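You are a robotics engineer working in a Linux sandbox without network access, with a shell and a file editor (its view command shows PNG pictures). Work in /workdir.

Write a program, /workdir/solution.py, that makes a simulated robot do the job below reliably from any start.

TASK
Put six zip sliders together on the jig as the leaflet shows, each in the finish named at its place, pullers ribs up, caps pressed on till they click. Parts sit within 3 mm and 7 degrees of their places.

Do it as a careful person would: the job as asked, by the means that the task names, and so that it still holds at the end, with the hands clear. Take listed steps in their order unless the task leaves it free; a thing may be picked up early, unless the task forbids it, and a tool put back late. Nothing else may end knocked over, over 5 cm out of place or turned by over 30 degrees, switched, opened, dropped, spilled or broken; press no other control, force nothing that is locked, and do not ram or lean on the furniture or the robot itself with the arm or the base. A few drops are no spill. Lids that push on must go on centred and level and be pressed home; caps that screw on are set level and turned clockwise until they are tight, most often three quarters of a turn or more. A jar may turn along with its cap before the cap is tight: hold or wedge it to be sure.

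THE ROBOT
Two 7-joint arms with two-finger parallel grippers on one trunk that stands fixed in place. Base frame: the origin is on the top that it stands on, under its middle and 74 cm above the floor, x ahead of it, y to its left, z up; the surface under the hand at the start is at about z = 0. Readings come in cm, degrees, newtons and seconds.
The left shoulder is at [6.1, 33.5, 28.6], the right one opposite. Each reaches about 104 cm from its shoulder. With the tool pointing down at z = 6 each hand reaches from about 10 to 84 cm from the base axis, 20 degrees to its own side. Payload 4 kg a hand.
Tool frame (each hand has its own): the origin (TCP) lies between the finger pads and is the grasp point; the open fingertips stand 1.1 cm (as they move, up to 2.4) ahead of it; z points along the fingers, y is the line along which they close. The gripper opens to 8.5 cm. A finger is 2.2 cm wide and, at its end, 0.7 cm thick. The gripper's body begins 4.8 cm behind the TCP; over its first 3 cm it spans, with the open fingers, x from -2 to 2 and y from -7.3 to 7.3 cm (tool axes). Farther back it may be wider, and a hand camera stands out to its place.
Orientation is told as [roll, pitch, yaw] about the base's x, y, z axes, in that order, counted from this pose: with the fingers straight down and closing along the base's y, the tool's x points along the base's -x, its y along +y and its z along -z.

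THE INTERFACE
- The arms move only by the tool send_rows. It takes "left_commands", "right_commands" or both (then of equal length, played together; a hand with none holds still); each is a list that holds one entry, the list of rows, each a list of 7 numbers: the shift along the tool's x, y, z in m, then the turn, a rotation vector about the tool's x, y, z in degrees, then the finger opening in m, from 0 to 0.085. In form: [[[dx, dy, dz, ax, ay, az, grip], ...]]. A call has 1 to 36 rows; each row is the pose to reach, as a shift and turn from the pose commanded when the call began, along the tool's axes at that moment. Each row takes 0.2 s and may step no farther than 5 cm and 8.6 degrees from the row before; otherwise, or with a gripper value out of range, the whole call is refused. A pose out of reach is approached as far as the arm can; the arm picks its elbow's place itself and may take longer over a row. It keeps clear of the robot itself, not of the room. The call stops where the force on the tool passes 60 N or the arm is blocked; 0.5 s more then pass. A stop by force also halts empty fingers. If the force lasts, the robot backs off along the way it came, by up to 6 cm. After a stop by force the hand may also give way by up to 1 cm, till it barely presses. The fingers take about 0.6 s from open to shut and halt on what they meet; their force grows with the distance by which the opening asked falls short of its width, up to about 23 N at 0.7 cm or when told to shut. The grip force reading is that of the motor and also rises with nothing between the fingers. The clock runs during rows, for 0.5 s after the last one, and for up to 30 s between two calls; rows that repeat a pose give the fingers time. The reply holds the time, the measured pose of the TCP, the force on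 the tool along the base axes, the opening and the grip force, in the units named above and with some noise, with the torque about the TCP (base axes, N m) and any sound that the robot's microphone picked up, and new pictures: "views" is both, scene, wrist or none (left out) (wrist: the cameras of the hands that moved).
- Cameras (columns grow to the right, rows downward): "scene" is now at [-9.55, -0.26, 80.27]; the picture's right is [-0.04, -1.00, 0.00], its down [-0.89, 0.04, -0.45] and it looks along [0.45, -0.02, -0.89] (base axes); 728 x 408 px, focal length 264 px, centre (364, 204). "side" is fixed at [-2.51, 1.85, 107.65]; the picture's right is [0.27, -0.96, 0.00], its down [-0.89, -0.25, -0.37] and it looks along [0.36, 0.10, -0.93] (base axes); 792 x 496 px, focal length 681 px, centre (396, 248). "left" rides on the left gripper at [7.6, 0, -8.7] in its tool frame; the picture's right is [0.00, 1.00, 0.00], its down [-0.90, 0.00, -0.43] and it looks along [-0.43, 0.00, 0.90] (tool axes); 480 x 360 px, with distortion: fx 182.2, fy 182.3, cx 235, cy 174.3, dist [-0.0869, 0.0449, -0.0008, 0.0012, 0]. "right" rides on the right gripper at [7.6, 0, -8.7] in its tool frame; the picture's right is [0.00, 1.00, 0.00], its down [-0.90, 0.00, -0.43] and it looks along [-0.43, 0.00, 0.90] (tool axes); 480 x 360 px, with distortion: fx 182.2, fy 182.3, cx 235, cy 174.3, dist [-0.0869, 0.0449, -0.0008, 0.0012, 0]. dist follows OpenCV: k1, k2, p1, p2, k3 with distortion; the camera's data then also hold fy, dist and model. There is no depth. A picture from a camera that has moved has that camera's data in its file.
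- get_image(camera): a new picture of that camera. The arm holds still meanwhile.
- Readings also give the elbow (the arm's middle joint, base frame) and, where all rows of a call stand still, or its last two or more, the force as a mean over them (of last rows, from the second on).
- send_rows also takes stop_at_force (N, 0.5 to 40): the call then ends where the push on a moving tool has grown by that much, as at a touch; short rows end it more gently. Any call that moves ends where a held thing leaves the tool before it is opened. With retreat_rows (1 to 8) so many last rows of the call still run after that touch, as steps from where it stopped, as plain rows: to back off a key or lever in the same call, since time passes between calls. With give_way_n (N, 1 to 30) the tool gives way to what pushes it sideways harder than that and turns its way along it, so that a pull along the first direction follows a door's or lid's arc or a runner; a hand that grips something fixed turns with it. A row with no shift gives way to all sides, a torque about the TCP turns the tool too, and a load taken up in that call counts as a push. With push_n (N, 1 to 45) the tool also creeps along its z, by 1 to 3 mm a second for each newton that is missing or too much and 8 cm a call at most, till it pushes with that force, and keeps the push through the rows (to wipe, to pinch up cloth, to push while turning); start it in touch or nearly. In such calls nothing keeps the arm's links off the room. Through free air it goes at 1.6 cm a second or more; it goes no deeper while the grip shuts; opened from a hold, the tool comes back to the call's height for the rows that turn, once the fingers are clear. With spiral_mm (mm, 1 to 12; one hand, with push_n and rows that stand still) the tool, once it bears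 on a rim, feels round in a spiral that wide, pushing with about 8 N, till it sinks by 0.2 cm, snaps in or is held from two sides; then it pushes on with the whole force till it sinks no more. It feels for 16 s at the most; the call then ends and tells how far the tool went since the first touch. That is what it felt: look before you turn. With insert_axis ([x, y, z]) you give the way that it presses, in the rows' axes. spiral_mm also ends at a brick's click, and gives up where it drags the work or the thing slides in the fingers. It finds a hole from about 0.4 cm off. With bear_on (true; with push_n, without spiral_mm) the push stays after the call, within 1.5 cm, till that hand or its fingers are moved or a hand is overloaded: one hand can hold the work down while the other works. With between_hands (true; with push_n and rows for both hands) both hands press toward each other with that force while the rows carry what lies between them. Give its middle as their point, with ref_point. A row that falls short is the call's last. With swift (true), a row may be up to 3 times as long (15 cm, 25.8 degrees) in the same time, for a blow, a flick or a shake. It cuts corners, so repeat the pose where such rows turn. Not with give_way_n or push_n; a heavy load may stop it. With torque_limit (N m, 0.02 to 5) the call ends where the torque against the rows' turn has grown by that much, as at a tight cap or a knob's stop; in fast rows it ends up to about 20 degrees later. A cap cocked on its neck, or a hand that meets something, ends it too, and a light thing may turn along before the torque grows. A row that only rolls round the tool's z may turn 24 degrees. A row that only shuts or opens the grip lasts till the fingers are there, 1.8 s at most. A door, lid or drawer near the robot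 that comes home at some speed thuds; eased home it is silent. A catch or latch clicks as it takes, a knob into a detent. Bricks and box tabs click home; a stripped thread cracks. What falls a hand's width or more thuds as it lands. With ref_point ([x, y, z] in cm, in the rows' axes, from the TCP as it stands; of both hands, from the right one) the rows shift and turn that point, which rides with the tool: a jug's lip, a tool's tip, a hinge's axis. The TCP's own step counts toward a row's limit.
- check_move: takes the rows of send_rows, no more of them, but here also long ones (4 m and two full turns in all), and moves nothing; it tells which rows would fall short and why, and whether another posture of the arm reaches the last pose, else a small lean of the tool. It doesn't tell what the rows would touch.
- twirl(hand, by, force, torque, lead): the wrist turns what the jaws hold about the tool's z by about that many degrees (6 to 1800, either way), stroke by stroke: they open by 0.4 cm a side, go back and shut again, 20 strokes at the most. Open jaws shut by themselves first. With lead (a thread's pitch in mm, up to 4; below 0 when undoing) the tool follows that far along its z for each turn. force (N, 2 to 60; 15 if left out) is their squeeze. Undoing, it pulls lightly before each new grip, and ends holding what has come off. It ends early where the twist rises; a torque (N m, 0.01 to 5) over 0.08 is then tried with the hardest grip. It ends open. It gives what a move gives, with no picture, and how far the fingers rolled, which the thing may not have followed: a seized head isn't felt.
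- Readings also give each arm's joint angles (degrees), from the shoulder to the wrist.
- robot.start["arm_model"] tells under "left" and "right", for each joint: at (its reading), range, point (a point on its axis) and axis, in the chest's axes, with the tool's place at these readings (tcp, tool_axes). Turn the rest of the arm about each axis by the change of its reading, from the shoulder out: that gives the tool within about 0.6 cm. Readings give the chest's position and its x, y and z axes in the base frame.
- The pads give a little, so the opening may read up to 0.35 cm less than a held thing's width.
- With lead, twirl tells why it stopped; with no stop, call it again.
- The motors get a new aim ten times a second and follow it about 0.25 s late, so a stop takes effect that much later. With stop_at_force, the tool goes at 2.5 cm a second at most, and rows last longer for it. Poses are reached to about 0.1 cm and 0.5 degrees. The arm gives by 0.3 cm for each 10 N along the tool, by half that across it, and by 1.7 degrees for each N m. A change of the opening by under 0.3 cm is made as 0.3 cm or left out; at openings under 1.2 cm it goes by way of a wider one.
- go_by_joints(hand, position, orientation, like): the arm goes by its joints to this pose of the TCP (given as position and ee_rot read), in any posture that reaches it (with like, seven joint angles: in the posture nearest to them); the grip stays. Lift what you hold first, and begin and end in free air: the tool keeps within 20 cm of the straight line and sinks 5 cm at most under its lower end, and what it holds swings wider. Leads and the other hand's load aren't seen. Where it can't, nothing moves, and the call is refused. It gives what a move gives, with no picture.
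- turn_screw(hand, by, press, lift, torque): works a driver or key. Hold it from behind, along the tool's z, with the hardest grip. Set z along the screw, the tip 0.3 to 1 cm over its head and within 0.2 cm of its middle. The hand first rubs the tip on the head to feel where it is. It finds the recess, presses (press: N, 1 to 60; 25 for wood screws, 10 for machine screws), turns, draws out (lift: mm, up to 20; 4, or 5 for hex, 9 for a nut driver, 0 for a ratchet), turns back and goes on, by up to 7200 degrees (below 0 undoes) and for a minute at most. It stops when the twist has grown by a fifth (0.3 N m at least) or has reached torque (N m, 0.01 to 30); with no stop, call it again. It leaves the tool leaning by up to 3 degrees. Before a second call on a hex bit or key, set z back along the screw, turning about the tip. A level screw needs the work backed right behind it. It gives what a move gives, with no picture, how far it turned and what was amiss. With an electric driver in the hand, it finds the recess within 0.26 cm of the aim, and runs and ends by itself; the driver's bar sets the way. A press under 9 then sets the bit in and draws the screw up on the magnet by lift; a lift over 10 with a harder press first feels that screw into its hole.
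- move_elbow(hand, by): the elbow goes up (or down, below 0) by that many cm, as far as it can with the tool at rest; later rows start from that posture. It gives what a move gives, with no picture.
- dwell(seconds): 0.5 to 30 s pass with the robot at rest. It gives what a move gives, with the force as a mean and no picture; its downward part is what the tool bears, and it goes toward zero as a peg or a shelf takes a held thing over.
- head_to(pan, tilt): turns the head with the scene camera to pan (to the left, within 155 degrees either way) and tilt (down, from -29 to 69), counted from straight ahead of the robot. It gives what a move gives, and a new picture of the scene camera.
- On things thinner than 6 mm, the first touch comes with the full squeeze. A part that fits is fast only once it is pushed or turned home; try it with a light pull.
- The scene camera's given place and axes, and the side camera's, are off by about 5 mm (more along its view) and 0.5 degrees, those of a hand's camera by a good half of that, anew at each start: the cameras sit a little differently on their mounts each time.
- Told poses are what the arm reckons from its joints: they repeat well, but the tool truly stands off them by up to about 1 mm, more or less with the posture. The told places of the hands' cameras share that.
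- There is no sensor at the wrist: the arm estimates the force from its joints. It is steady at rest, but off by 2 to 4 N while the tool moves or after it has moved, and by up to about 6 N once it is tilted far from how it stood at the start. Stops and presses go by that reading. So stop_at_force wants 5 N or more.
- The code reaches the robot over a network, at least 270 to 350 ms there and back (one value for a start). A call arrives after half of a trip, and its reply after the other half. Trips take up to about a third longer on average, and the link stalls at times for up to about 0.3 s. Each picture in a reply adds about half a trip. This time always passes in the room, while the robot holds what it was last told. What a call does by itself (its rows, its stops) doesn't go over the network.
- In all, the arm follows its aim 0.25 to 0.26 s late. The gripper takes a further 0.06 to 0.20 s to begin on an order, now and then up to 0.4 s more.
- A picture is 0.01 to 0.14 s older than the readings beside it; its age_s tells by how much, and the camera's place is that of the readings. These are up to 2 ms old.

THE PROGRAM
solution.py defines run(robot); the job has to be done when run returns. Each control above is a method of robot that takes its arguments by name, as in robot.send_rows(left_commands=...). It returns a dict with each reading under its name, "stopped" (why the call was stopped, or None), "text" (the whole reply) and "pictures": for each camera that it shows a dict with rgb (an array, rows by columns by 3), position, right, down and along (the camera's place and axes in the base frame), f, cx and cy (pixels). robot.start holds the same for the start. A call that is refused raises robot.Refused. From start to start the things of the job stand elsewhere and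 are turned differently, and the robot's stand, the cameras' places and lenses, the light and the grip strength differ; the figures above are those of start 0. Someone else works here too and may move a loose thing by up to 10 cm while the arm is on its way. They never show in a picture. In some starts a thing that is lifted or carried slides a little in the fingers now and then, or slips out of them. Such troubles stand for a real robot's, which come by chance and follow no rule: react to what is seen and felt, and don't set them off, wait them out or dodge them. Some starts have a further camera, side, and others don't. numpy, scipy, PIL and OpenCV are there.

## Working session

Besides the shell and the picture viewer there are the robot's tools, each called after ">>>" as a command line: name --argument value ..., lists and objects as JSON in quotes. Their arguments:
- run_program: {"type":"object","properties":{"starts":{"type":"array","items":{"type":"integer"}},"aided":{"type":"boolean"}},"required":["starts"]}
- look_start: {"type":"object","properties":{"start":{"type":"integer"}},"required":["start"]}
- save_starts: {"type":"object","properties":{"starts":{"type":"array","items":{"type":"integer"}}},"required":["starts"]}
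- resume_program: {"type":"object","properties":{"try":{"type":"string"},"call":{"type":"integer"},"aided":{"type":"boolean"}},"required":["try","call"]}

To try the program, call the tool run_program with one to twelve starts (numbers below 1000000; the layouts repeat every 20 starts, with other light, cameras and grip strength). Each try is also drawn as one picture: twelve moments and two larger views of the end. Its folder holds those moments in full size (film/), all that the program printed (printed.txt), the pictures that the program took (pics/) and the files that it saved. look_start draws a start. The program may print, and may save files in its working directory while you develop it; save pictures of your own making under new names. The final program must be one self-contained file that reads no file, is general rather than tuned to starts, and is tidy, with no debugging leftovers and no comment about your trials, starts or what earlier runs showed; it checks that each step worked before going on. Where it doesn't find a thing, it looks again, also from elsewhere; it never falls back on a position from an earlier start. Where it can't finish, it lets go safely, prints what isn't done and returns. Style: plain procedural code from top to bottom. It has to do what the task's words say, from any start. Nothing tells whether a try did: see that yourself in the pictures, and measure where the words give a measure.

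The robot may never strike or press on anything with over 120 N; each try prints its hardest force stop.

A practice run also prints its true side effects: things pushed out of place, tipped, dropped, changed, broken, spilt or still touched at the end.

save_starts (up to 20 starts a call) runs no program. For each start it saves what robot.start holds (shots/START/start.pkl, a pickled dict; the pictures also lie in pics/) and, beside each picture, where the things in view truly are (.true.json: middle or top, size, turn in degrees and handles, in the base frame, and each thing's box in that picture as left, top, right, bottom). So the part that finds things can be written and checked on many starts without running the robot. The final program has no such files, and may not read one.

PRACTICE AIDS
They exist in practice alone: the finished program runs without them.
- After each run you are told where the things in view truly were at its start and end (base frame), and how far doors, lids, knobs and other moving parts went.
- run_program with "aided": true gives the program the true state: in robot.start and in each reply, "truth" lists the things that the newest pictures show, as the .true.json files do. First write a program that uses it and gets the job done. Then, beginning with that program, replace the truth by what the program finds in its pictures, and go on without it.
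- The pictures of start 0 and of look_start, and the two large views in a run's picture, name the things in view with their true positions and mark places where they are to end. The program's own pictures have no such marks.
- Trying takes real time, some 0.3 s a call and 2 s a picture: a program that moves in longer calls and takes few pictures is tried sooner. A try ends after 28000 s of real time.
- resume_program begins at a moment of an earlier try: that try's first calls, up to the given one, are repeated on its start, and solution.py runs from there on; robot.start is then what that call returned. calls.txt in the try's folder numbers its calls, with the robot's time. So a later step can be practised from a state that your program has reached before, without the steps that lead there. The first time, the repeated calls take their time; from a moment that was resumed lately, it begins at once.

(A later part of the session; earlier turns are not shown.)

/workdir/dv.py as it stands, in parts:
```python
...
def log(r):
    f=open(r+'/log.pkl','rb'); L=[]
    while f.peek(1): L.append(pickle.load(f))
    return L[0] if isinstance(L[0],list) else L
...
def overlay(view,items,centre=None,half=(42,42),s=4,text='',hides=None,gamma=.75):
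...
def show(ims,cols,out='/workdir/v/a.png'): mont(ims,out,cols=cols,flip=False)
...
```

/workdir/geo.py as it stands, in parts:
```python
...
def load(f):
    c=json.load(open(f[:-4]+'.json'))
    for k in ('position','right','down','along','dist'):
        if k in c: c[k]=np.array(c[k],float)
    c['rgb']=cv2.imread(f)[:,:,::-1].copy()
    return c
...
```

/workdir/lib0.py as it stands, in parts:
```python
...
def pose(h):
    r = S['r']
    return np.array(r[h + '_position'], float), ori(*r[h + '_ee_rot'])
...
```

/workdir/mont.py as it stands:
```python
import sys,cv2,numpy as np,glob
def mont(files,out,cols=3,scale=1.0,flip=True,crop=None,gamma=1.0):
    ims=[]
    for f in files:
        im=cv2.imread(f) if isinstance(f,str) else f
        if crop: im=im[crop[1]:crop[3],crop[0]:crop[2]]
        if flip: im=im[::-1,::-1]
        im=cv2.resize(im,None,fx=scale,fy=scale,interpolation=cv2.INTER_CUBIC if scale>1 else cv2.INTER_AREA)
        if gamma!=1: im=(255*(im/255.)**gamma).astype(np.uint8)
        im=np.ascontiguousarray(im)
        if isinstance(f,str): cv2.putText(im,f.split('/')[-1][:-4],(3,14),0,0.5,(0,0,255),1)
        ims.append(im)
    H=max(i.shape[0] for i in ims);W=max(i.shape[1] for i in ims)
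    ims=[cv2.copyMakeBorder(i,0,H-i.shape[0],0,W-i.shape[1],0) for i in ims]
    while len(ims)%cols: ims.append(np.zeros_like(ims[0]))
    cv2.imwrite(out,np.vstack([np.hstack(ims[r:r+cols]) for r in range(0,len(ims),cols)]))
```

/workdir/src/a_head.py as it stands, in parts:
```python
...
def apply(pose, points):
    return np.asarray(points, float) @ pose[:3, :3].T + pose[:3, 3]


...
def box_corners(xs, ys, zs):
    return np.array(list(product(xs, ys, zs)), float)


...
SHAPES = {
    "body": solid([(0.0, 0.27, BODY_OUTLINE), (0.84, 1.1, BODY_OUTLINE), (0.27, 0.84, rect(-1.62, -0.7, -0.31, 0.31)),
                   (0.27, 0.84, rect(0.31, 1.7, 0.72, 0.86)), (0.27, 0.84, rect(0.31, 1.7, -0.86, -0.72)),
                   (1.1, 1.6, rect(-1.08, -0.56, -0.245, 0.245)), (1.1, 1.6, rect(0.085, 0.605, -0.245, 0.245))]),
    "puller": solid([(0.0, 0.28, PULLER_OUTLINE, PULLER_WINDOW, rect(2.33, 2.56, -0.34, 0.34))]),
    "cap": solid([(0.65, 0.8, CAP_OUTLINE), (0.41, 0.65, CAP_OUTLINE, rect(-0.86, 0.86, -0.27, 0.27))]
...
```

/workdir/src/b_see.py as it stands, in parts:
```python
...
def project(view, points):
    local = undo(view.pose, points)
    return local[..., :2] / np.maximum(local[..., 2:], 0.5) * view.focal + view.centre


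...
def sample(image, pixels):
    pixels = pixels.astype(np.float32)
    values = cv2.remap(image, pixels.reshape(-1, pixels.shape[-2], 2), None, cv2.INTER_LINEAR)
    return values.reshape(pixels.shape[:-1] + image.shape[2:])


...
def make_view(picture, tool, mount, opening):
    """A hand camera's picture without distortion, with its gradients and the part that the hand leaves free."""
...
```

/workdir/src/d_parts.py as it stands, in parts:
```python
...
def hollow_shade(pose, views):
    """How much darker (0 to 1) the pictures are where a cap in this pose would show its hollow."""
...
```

```bash
cd /workdir; cat > bm7.py <<'E'
from dv import *
D=pickle.load(open('caplies0.pkl','rb'))+pickle.load(open('caplies1.pkl','rb'))
def rim_shade(pose,views):
    hollow=box_corners((-.66,-.58,-.5,.5,.58,.66),(-.08,0,.08),[0.1])
    rim=np.vstack([box_corners((-.85,-.7,-.55,-.4,.4,.55,.7,.85),(-.33,.33),[0]),box_corners((-.92,.92),(-.2,0,.2),[0])])
    s=[]
    for v in views:
        d,l=(np.median(sample(v.grey,project(v,apply(pose,p))))+5 for p in (hollow,rim))
        s.append(1-d/l)
    return np.array(s)
rows=[]
for fn,t,R in D:
    views=[make_view(*p) for p in pickle.load(open(fn,'rb'))['pics']]
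    rows.append((round(t['tilt']/90),t['name'][0],fn[6:-4],np.array([r[1] for r in R]),np.array([hollow_shade(r[0],views) for r in R[1:]]),rim_shade(R[3][0],views)))
for r in sorted(rows,key=lambda r:(r[0],r[1],-r[5].mean())): print(*r)
E
python bm7.py | awk '{print}' | cut -c1-130
```

```text
0 b 024_start47_171 [ 2.06  1.46  0.14 -0.08] [0.15 0.   0.21] [0.31 0.3  0.04]
0 b 024_start46_055 [2.44 1.76 1.7  0.65] [0.   0.02 0.  ] [ 0.32 -0.06  0.2 ]
0 b 024_start43_055 [2.55 1.55 1.48 1.18] [0.   0.13 0.  ] [0.1  0.02 0.29]
0 b 025_start61_275 [2.59 1.85 2.06 1.08] [0.   0.22 0.  ] [-0.08  0.18  0.28]
0 b 025_start76_052 [2.65 1.97 1.92 1.61] [0.   0.1  0.11] [0.03 0.11 0.17]
0 b 024_start48_180 [2.08 2.09 1.74 2.06] [0.   0.18 0.  ] [0.08 0.   0.19]
0 b 024_start43_144 [2.42 1.39 1.45 0.92] [0.   0.12 0.01] [ 0.06 -0.03  0.23]
0 b 025_start78_061 [1.75 1.24 1.3  0.89] [0.   0.11 0.  ] [-0.08  0.21  0.13]
0 b 024_start41_142 [2.14 1.08 1.05 0.82] [0.   0.13 0.  ] [0.07 0.05 0.13]
0 b 024_start46_063 [2.28 2.09 2.08 2.06] [0.14 0.   0.  ] [ 0.3  -0.11  0.06]
0 b 024_start43_061 [2.71 1.73 1.74 1.22] [0.  0.2 0. ] [ 0.03 -0.02  0.2 ]
0 b 025_start72_052 [3.46 2.73 2.48 2.12] [0.   0.17 0.  ] [ 0.04 -0.05  0.19]
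0 b 025_start76_064 [2.63 2.38 2.27 1.32] [0.   0.02 0.  ] [0.02 0.04 0.1 ]
0 b 025_start72_058 [3.38 2.29 2.15 1.16] [0.   0.09 0.  ] [-0.07  0.03  0.17]
0 b 025_start77_052 [2.89 2.02 1.71 1.17] [0.   0.17 0.03] [-0.07 -0.01  0.21]
0 b 024_start41_055 [2.54 1.53 1.46 1.02] [0.   0.13 0.  ] [ 0.02 -0.01  0.11]
0 b 025_start71_049 [2.61 1.95 1.72 1.34] [0.   0.15 0.  ] [0.04 0.02 0.05]
0 b 024_start49_052 [2.58 1.9  1.72 0.75] [0.   0.13 0.  ] [ 0.09  0.03 -0.01]
0 b 024_start46_182 [1.9  1.22 1.03 0.59] [0.   0.01 0.  ] [ 0.01 -0.07  0.16]
0 b 024_start48_067 [2.04 2.   1.62 2.12] [0.   0.19 0.  ] [0.09 0.01 0.  ]
0 b 024_start48_058 [2.98 2.29 1.98 1.69] [0.   0.15 0.  ] [0.   0.01 0.06]
0 b 024_start47_058 [2.45 1.65 1.49 1.03] [0. 0. 0.] [0.05 0.02 0.01]
0 b 025_start61_064 [3.17 2.78 2.44 1.73] [0.   0.29 0.  ] [ 0.16  0.04 -0.14]
0 b 024_start50_061 [3.14 2.69 2.43 1.7 ] [0.   0.18 0.  ] [0.04 0.02 0.  ]
0 b 025_start79_067 [2.7  2.29 2.13 1.94] [0. 0. 0.] [ 0.02 -0.04  0.06]
0 b 025_start78_052 [3.31 2.6  2.36 1.95] [0.   0.15 0.  ] [ 0.15 -0.14  0.04]
0 b 024_start47_064 [2.4  1.71 1.7  1.28] [0. 0. 0.] [-0.    0.01  0.02]
0 b 025_start76_186 [2.97 2.12 2.02 1.55] [0. 0. 0.] [-0.07 -0.04  0.12]
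0 b 025_start79_058 [3.54 2.57 2.5  1.94] [0.   0.17 0.01] [-0.12 -0.07  0.21]
0 b 025_start72_288 [3.02 2.27 2.39 1.25] [0. 0. 0.] [-0.12 -0.02  0.14]
0 b 024_start46_269 [1.78 1.54 1.41 0.97] [0. 0. 0.] [-0.02  0.07 -0.05]
0 b 024_start46_200 [1.93 1.36 1.3  0.69] [0. 0. 0.] [-0.04  0.06 -0.03]
0 b 024_start45_058 [2.39 1.86 1.76 1.03] [0. 0. 0.] [ 0.   -0.01 -0.  ]
0 b 024_start47_175 [2.49 1.74 1.34 0.97] [0.   0.13 0.  ] [-0.03 -0.15  0.16]
0 b 025_start64_058 [3.63 2.99 2.64 1.69] [0.   0.18 0.  ] [-0.02 -0.2   0.19]
0 b 024_start50_058 [2.87 2.28 1.82 1.71] [0.   0.13 0.  ] [-0.03 -0.02  0.01]
0 b 024_start47_182 [2.68 1.88 1.76 1.03] [0. 0. 0.] [-0.11 -0.12  0.17]
0 b 025_start62_161 [2.77 2.03 1.9  1.4 ] [0.   0.09 0.  ] [-0.04 -0.13  0.12]
0 b 024_start45_215 [2.82 1.75 1.69 1.02] [0. 0. 0.] [-0.1  -0.08  0.1 ]
0 b 025_start61_283 [3.03 2.58 2.2  1.92] [0.   0.02 0.  ] [-0.16 -0.01  0.09]
0 b 024_start49_188 [2.17 1.62 1.25 0.97] [0.  0.2 0. ] [-0.07  0.04 -0.05]
0 b 024_start43_264 [2.37 1.53 1.41 0.86] [0. 0. 0.] [ 0.   -0.03 -0.07]
0 b 025_start62_064 [2.54 1.97 1.74 1.07] [0.   0.03 0.  ] [-0.15 -0.1   0.13]
0 b 024_start50_164 [2.89 2.11 2.   1.83] [0.   0.15 0.  ] [-0.01 -0.04 -0.06]
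0 b 024_start50_168 [2.95 2.1  2.02 1.45] [0.   0.13 0.  ] [-0.18 -0.04  0.11]
0 b 025_start61_287 [3.39 2.54 2.38 1.94] [0.   0.13 0.  ] [-0.12 -0.12  0.12]
0 b 025_start61_055 [3.43 2.66 2.41 1.94] [0.   0.16 0.  ] [-0.04 -0.03 -0.05]
0 b 024_start48_300 [2.68 1.88 1.81 1.74] [0.11 0.12 0.  ] [-0.06 -0.25  0.15]
0 b 025_start75_055 [3.   2.33 2.04 1.41] [0.  0.1 0. ] [-0.02 -0.01 -0.15]
0 b 025_start64_052 [2.98 2.52 1.95 1.93] [0.   0.11 0.  ] [-0.08 -0.02 -0.1 ]
0 b 025_start71_058 [3.23 2.59 2.51 1.81] [0. 0. 0.] [-0.07  0.03 -0.18]
0 b 025_start64_172 [2.75 1.99 1.96 1.47] [0.   0.11 0.  ] [-0.09 -0.25  0.11]
0 b 025_start77_158 [3.   2.24 1.92 1.56] [0.  0.1 0. ] [-0.07 -0.26  0.09]
0 b 025_start62_058 [2.78 2.12 1.9  1.11] [0. 0. 0.] [-0.06 -0.02 -0.17]
0 b 025_start79_181 [2.96 2.34 2.06 1.96] [0.   0.17 0.  ] [ 0.08 -0.29 -0.07]
0 b 025_start77_064 [3.33 2.24 2.29 1.67] [0.09 0.   0.  ] [-0.08 -0.03 -0.19]
0 b 025_start75_161 [3.3  2.53 2.4  1.65] [0.15 0.15 0.  ] [-0.23 -0.07 -0.03]
0 g 025_start76_055 [3.03 3.2  3.16 3.38] [0.   0.19 0.  ] [-0.06 -0.14  0.05]
0 g 024_start45_112 [2.7  3.01 2.78 3.27] [0.   0.13 0.  ] [-0.04 -0.15  0.03]
0 g 025_start61_052 [3.2  3.09 3.12 3.16] [0.   0.17 0.  ] [-0.06 -0.16  0.04]
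0 g 025_start79_055 [3.07 3.1  3.02 3.16] [0.   0.18 0.  ] [-0.07 -0.2   0.08]
0 g 025_start77_058 [3.03 2.61 2.18 2.53] [0.   0.17 0.  ] [-0.02 -0.16 -0.03]
0 g 024_start48_055 [2.79 3.04 2.78 2.98] [0.   0.17 0.  ] [-0.04 -0.24  0.05]
0 g 025_start72_100 [2.7  2.27 2.11 1.51] [0.   0.14 0.  ] [-0.17 -0.06 -0.  ]
0 g 024_start49_058 [3.34 3.08 2.78 2.79] [0.   0.11 0.  ] [-0.04 -0.14 -0.06]
0 g 024_start43_058 [2.21 1.82 1.75 1.52] [0.   0.13 0.  ] [-0.03 -0.2  -0.03]
0 g 024_start46_058 [2.35 2.43 2.06 2.44] [0.   0.14 0.  ] [-0.04 -0.18 -0.04]
0 g 024_start45_055 [2.32 2.2  1.86 2.87] [0.   0.17 0.  ] [ 0.01 -0.04 -0.22]
0 g 024_start48_091 [3.05 2.36 2.22 1.56] [0.04 0.05 0.  ] [-0.08 -0.19 -0.01]
0 g 025_start78_055 [1.83 1.8  2.15 1.3 ] [0.04 0.   0.  ] [-0.08 -0.06 -0.19]
0 g 025_start76_087 [3.3  2.58 2.47 1.77] [0.   0.14 0.  ] [-0.23 -0.15  0.02]
0 g 025_start76_094 [3.25 2.4  2.31 1.63] [0. 0. 0.] [-0.2  -0.17  0.01]
0 g 025_start71_055 [2.93 2.39 2.22 1.31] [0.   0.02 0.  ] [-0.04 -0.21 -0.14]
0 g 024_start41_052 [2.72 2.35 2.1  1.99] [0.   0.15 0.  ] [-0.07 -0.24 -0.09]
0 g 024_start47_055 [3.11 2.58 2.6  1.76] [0.1 0.  0. ] [-0.04 -0.35 -0.03]
0 g 025_start75_058 [2.35 1.81 1.94 1.52] [0.05 0.   0.  ] [-0.01 -0.12 -0.29]
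0 g 025_start72_055 [2.87 2.59 2.19 2.5 ] [0.   0.16 0.  ] [-0.04 -0.28 -0.1 ]
0 g 025_start64_055 [2.79 2.52 2.49 2.1 ] [0.07 0.   0.  ] [ 0.02 -0.26 -0.22]
0 g 024_start47_188 [2.61 2.18 1.97 1.19] [0.12 0.14 0.  ] [-0.05 -0.17 -0.24]
0 g 025_start78_274 [2.47 2.   1.83 1.29] [0.   0.15 0.  ] [-0.17 -0.06 -0.22]
0 g 024_start50_055 [2.84 2.56 2.33 1.78] [0.   0.13 0.  ] [-0.05 -0.17 -0.28]
0 g 025_start62_052 [2.8  2.5  2.53 2.83] [0.   0.14 0.  ] [-0.03 -0.43 -0.1 ]
0 s 024_start45_058 [1.31 1.   0.99 0.96] [0. 0. 0.] [ 0.    0.   -0.05]
0 s 025_start61_058 [3.9  2.91 2.78 2.21] [0.06 0.   0.  ] [-0.05 -0.03 -0.09]
0 s 025_start76_058 [2.85 1.79 1.68 1.05] [0. 0. 0.] [-0.14 -0.04 -0.01]
0 s 025_start61_298 [4.11 2.66 2.66 1.79] [0.  0.1 0. ] [-0.02 -0.1  -0.13]
0 s 024_start48_064 [2.73 1.99 1.77 0.99] [0.   0.12 0.  ] [-0.09 -0.03 -0.12]
0 s 025_start76_201 [4.03 2.76 2.53 1.88] [0.   0.04 0.  ] [-0.05 -0.09 -0.13]
0 s 024_start45_115 [3.78 2.45 2.3  1.88] [0. 0. 0.] [-0.1  -0.07 -0.12]
0 s 024_start49_199 [2.24 1.43 1.24 0.92] [0.   0.08 0.  ] [-0.17 -0.09 -0.04]
0 s 024_start50_064 [3.49 2.61 1.98 1.51] [0.   0.07 0.  ] [-0.07 -0.04 -0.2 ]
0 s 025_start78_058 [3.52 2.4  2.22 1.61] [0.08 0.09 0.  ] [-0.1  -0.07 -0.14]
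0 s 025_start75_067 [3.26 2.38 2.17 1.78] [0.   0.13 0.  ] [-0.08 -0.07 -0.17]
0 s 025_start72_293 [3.78 2.61 2.45 1.53] [0. 0. 0.] [-0.12 -0.14 -0.05]
0 s 025_start77_163 [3.33 2.24 2.04 1.29] [0. 0. 0.] [-0.02 -0.12 -0.18]
0 s 024_start47_058 [2.15 1.22 1.11 0.92] [0.   0.05 0.  ] [-0.09 -0.11 -0.17]
0 s 024_start43_055 [1.96 1.46 1.25 0.7 ] [0.   0.14 0.  ] [-0.14 -0.16 -0.07]
0 s 025_start72_064 [3.37 2.69 2.34 2.12] [0.  0.1 0. ] [-0.21 -0.15 -0.02]
0 s 024_start41_058 [2.24 1.23 1.01 0.64] [0.06 0.   0.  ] [-0.08 -0.08 -0.22]
0 s 025_start71_061 [2.78 1.75 1.51 0.71] [0.   0.07 0.  ] [-0.14 -0.04 -0.2 ]
0 s 025_start64_061 [3.21 2.07 2.04 1.41] [0.   0.02 0.  ] [-0.11 -0.21 -0.11]
0 s 025_start62_067 [3.12 2.15 2.1  1.33] [0.   0.13 0.  ] [-0.08 -0.27 -0.09]
0 s 025_start64_164 [4.07 2.87 2.43 1.98] [0.   0.09 0.  ] [-0.15 -0.21 -0.08]
0 s 024_start49_061 [2.55 1.57 1.3  0.62] [0.   0.08 0.  ] [-0.18 -0.07 -0.2 ]
0 s 025_start77_061 [3.   2.03 1.87 1.31] [0. 0. 0.] [-0.16 -0.03 -0.27]
0 s 025_start79_186 [3.29 2.21 2.05 1.63] [0.   0.08 0.  ] [-0.03 -0.16 -0.29]
0 s 024_start46_321 [2.75 1.57 1.58 0.78] [0.01 0.   0.  ] [-0.27 -0.05 -0.18]
0 s 024_start46_066 [2.76 1.91 1.85 1.62] [0.05 0.   0.  ] [-0.16 -0.35 -0.1 ]
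1 b 024_start45_071 [1.71 1.59 1.94 1.31] [0.   0.25 0.  ] [0.   0.05 0.07]
1 b 024_start49_184 [2.36 2.42 2.29 1.34] [0.09 0.09 0.  ] [ 0.   -0.08  0.1 ]
1 b 024_start45_211 [1.45 1.66 1.49 0.61] [0.42 0.42 0.  ] [-0.09  0.03  0.04]
1 g 025_start76_080 [3.24 3.15 2.98 1.92] [0.53 0.54 0.  ] [-0.05 -0.08 -0.12]
1 g 025_start78_270 [2.32 2.69 2.03 1.2 ] [0.52 0.   0.  ] [-0.04 -0.11 -0.17]
1 g 025_start78_266 [2.57 2.31 1.69 1.16] [0.49 0.   0.  ] [-0.17 -0.08 -0.2 ]
2 g 025_start64_254 [2.65 2.46 2.55 2.76] [0.   0.   0.27] [0.35 0.47 0.45]
2 g 025_start64_235 [2.66 2.39 2.5  3.3 ] [0.   0.   0.27] [0.36 0.44 0.4 ]
2 g 025_start64_295 [2.51 2.18 2.52 3.03] [0.   0.   0.27] [0.38 0.45 0.34]
2 g 025_start64_193 [2.52 2.37 2.5  3.25] [0.   0.   0.26] [0.37 0.46 0.3 ]
2 g 025_start64_291 [2.65 2.42 2.54 2.75] [0.   0.   0.22] [0.31 0.44 0.36]
2 g 025_start64_227 [2.73 2.44 2.61 3.19] [0.   0.   0.25] [0.34 0.45 0.31]
2 g 025_start64_212 [2.82 2.52 2.76 3.18] [0.   0.   0.27] [0.31 0.45 0.35]
2 g 025_start64_197 [2.5  2.27 2.76 2.67] [0.   0.   0.24] [0.34 0.45 0.3 ]
2 g 025_start64_201 [2.66 2.41 2.68 3.01] [0.   0.   0.26] [0.35 0.41 0.33]
2 g 025_start64_239 [2.26 2.09 2.47 3.1 ] [0.   0.   0.26] [0.34 0.43 0.3 ]
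2 g 025_start64_247 [2.84 2.26 2.36 2.77] [0.   0.   0.17] [0.31 0.48 0.26]
2 g 025_start64_269 [2.55 2.38 2.35 2.76] [0.  0.  0.2] [0.35 0.45 0.25]
2 g 025_start64_306 [2.6  2.47 2.77 3.2 ] [0.   0.   0.21] [0.29 0.47 0.23]
2 g 025_start64_276 [2.34 2.39 2.35 2.75] [0.   0.   0.23] [0.33 0.39 0.26]
2 g 025_start64_231 [2.93 2.53 2.46 3.15] [0.01 0.   0.24] [0.42 0.36 0.19]
2 g 025_start64_205 [2.97 2.6  2.68 3.25] [0.   0.   0.23] [0.44 0.41 0.12]
2 g 025_start64_299 [2.56 2.5  2.38 2.97] [0.  0.  0.2] [0.33 0.43 0.19]
2 g 025_start64_189 [2.71 2.58 2.69 3.18] [0.   0.   0.22] [0.29 0.44 0.19]
2 g 025_start64_243 [2.92 2.42 2.61 3.33] [0.02 0.   0.2 ] [0.41 0.4  0.1 ]
```

```bash
cd /workdir; cat > t30.py <<'E'
from dv import *
D={fn[6:-4]:(fn,t,R) for fn,t,R in pickle.load(open('caplies0.pkl','rb'))+pickle.load(open('caplies1.pkl','rb'))}
ims=[]
for k,j in [('025_start76_055',2),('024_start45_112',1),('025_start78_055',2),('024_start48_180',1),('024_start45_071',2),('024_start49_184',1),('024_start45_211',1),('025_start76_080',1),('025_start78_266',1),('024_start45_055',3)]:
    fn,t,R=D[k]; views=[make_view(*p) for p in pickle.load(open(fn,'rb'))['pics']]
    for v in views: ims.append(overlay(v,[],centre=np.array(t['centre']),half=(18,18),s=5,text='%s t%d'%(k[4:],t['tilt']),gamma=.7))
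    ims.append(overlay(views[0],[(SHAPES['cap'],R[j][0])],centre=np.array(t['centre']),half=(18,18),s=5,gamma=.7))
show(ims,8)
E
python t30.py
```

```text
(no output)
```

View /workdir/v/a.png

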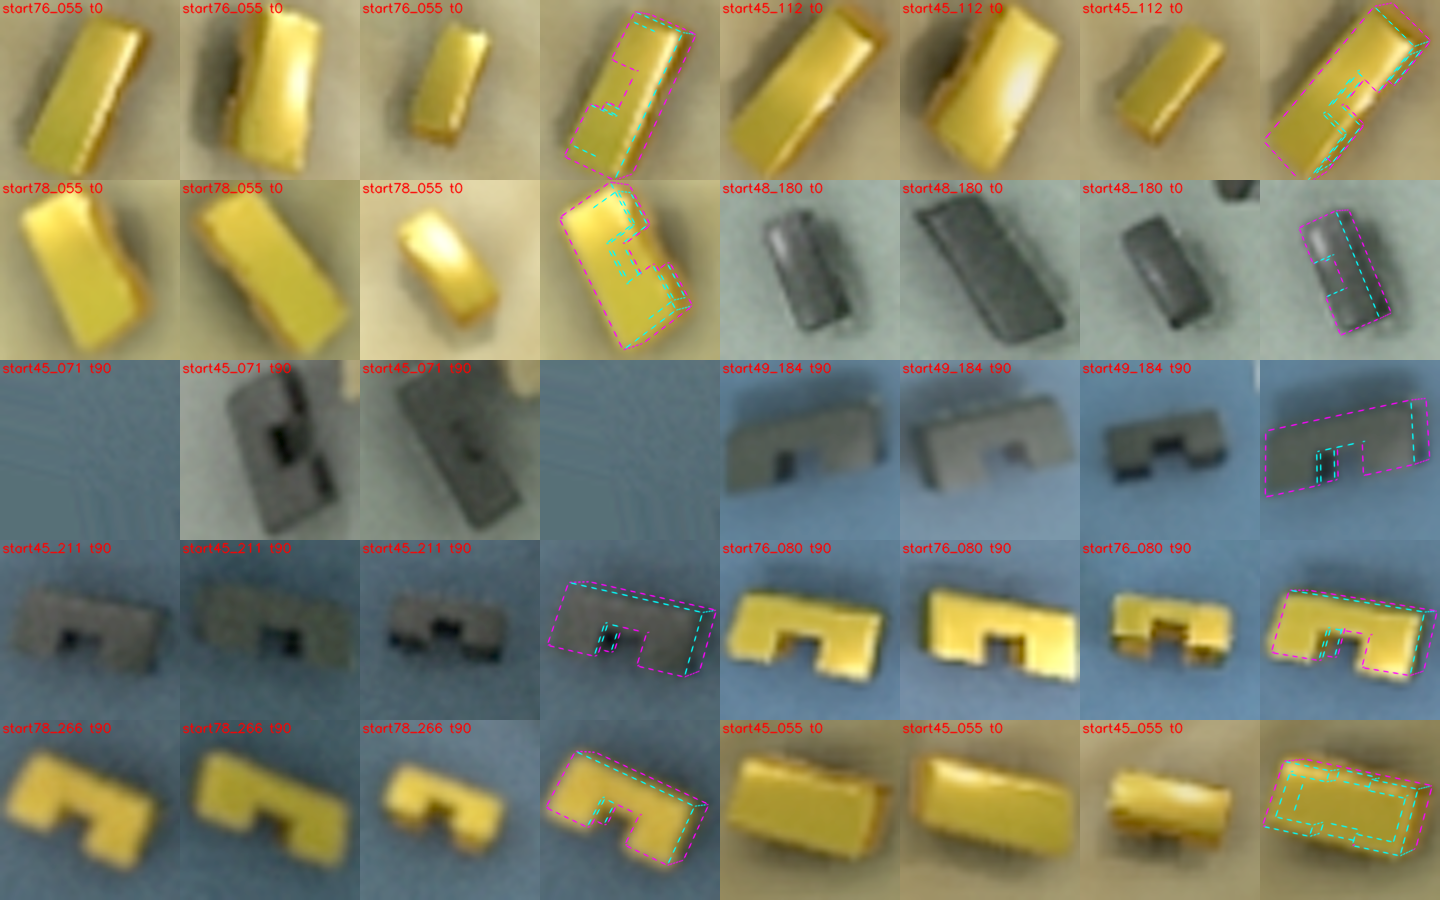

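```bash
cd /workdir; cat > bm7.py <<'E'
from dv import *
D=pickle.load(open('caplies0.pkl','rb'))+pickle.load(open('caplies1.pkl','rb'))
def notch(pose,views):
    y=.41*np.sign(pose[2,1])
    gap=box_corners((-.16,0,.16),[y],(.1,.19,.28))
    wall=np.vstack([box_corners((-.75,-.55,.55,.75),[y],(.15,.3,.45)),box_corners((-.3,0,.3),[y],[.6])])
    s=[]
    for v in views:
        g,w=(np.log(sample(v.rgb,project(v,apply(pose,p)))+10.) for p in (gap,wall))
        m=np.median(w,0)
        s.append(np.abs(g-m).mean()-np.abs(w-m).mean())
    return np.mean(s)
rows=[]
for fn,t,R in D:
    views=[make_view(*p) for p in pickle.load(open(fn,'rb'))['pics']]
    rows.append((round(t['tilt']/90),t['name'][0],fn[6:-4],np.array([r[1] for r in R]),np.array([notch(r[0],views) for r in R[1:3]])))
import collections;n=collections.Counter()
for r in sorted(rows,key=lambda r:(r[0],r[1],-r[4].max())):
    n[r[:2]]+=1
    if n[r[:2]]<7: print(*r)
E
python bm7.py
```

```text
0 b 025_start75_055 [3.   2.33 2.04 1.41] [ 0.16 -0.07]
0 b 025_start71_049 [2.61 1.95 1.72 1.34] [ 0.15 -0.05]
0 b 025_start77_158 [3.   2.24 1.92 1.56] [ 0.14 -0.09]
0 b 025_start61_287 [3.39 2.54 2.38 1.94] [ 0.14 -0.07]
0 b 024_start47_175 [2.49 1.74 1.34 0.97] [ 0.14 -0.06]
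0 b 025_start61_055 [3.43 2.66 2.41 1.94] [ 0.1  -0.07]
0 g 024_start45_112 [2.7  3.01 2.78 3.27] [ 0.1  -0.06]
0 g 025_start77_058 [3.03 2.61 2.18 2.53] [ 0.1  -0.05]
0 g 024_start46_058 [2.35 2.43 2.06 2.44] [ 0.08 -0.08]
0 g 025_start76_055 [3.03 3.2  3.16 3.38] [ 0.07 -0.02]
0 g 025_start72_100 [2.7  2.27 2.11 1.51] [ 0.06 -0.05]
0 g 024_start45_055 [2.32 2.2  1.86 2.87] [ 0.06 -0.02]
0 s 025_start72_064 [3.37 2.69 2.34 2.12] [ 0.06 -0.05]
0 s 024_start43_055 [1.96 1.46 1.25 0.7 ] [ 0.05 -0.03]
0 s 024_start45_058 [1.31 1.   0.99 0.96] [0.03 0.03]
0 s 024_start48_064 [2.73 1.99 1.77 0.99] [ 0.03 -0.03]
0 s 025_start75_067 [3.26 2.38 2.17 1.78] [ 0.02 -0.  ]
0 s 025_start62_067 [3.12 2.15 2.1  1.33] [ 0.01 -0.01]
1 b 024_start45_211 [1.45 1.66 1.49 0.61] [0.69 0.68]
1 b 024_start45_071 [1.71 1.59 1.94 1.31] [-0.06  0.44]
1 b 024_start49_184 [2.36 2.42 2.29 1.34] [0.33 0.34]
1 g 025_start78_270 [2.32 2.69 2.03 1.2 ] [ 1.02 -0.09]
1 g 025_start76_080 [3.24 3.15 2.98 1.92] [0.8  0.79]
1 g 025_start78_266 [2.57 2.31 1.69 1.16] [ 0.78 -0.07]
2 g 025_start64_254 [2.65 2.46 2.55 2.76] [ 0.16 -0.01]
2 g 025_start64_235 [2.66 2.39 2.5  3.3 ] [0.11 0.01]
2 g 025_start64_189 [2.71 2.58 2.69 3.18] [0.11 0.07]
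2 g 025_start64_212 [2.82 2.52 2.76 3.18] [ 0.11 -0.02]
2 g 025_start64_291 [2.65 2.42 2.54 2.75] [ 0.11 -0.06]
2 g 025_start64_201 [2.66 2.41 2.68 3.01] [-0.07  0.09]
```

```bash
cd /workdir; grep -h -B1 "press.*SNAP" runs/02[45]_*/printed.txt | grep press | awk '{print $2,$3,($NF=="SNAP")}' | python -c "
import sys,collections,numpy as np
R=collections.defaultdict(list)
for l in sys.stdin:
    a,h,s=l.split(); R[(a,s)].append(float(h))
for k in sorted(R): print(k,len(R[k]),np.percentile(R[k],(0,5,50,95,100)).round(2))
"; grep -h "SNAP" runs/02[45]_*/printed.txt | grep -v press | head; grep -h "^  press" runs/02[45]_*/printed.txt | grep -v SNAP | grep "1.[25]0" | head -20; grep -h "heard" runs/02[45]_*/printed.txt | cut -c12- | sed 's/^ *[0-9]* //' | sort | uniq -c
```

```text
('0.30:', '0') 87 [0.03 0.09 0.11 0.15 0.2 ]
('0.70:', '0') 12 [-0.05 -0.04  0.09  0.12  0.13]
('0.70:', '1') 87 [-0.1  -0.04  0.    0.03  0.08]
('0.95:', '1') 12 [-0.14 -0.13 -0.    0.02  0.03]
('1.20:', '0') 1 [0.14 0.14 0.14 0.14 0.14]
('1.50:', '1') 1 [-0.03 -0.03 -0.03 -0.03 -0.03]
  press 1.20: 0.16 c154 [25.76, 12.56, 6.37] F [-3.5, -7.1, 26.9] w 0.0 
  press 1.50: 0.15 c155 [25.77, 12.56, 6.36] F [-4.8, -10.6, 33.2] w 0.0 
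  press 1.20: 0.14 c487 [30.76, 6.48, 6.35] F [-4.6, -5.2, 26.3] w 0.0 
  press 1.20: 0.17 c544 [30.74, -4.67, 6.38] F [-3.9, -4.7, 35.6] w 0.0 
  press 1.50: 0.16 c545 [30.74, -4.66, 6.37] F [-4.6, -5.5, 40.5] w 0.0 
```

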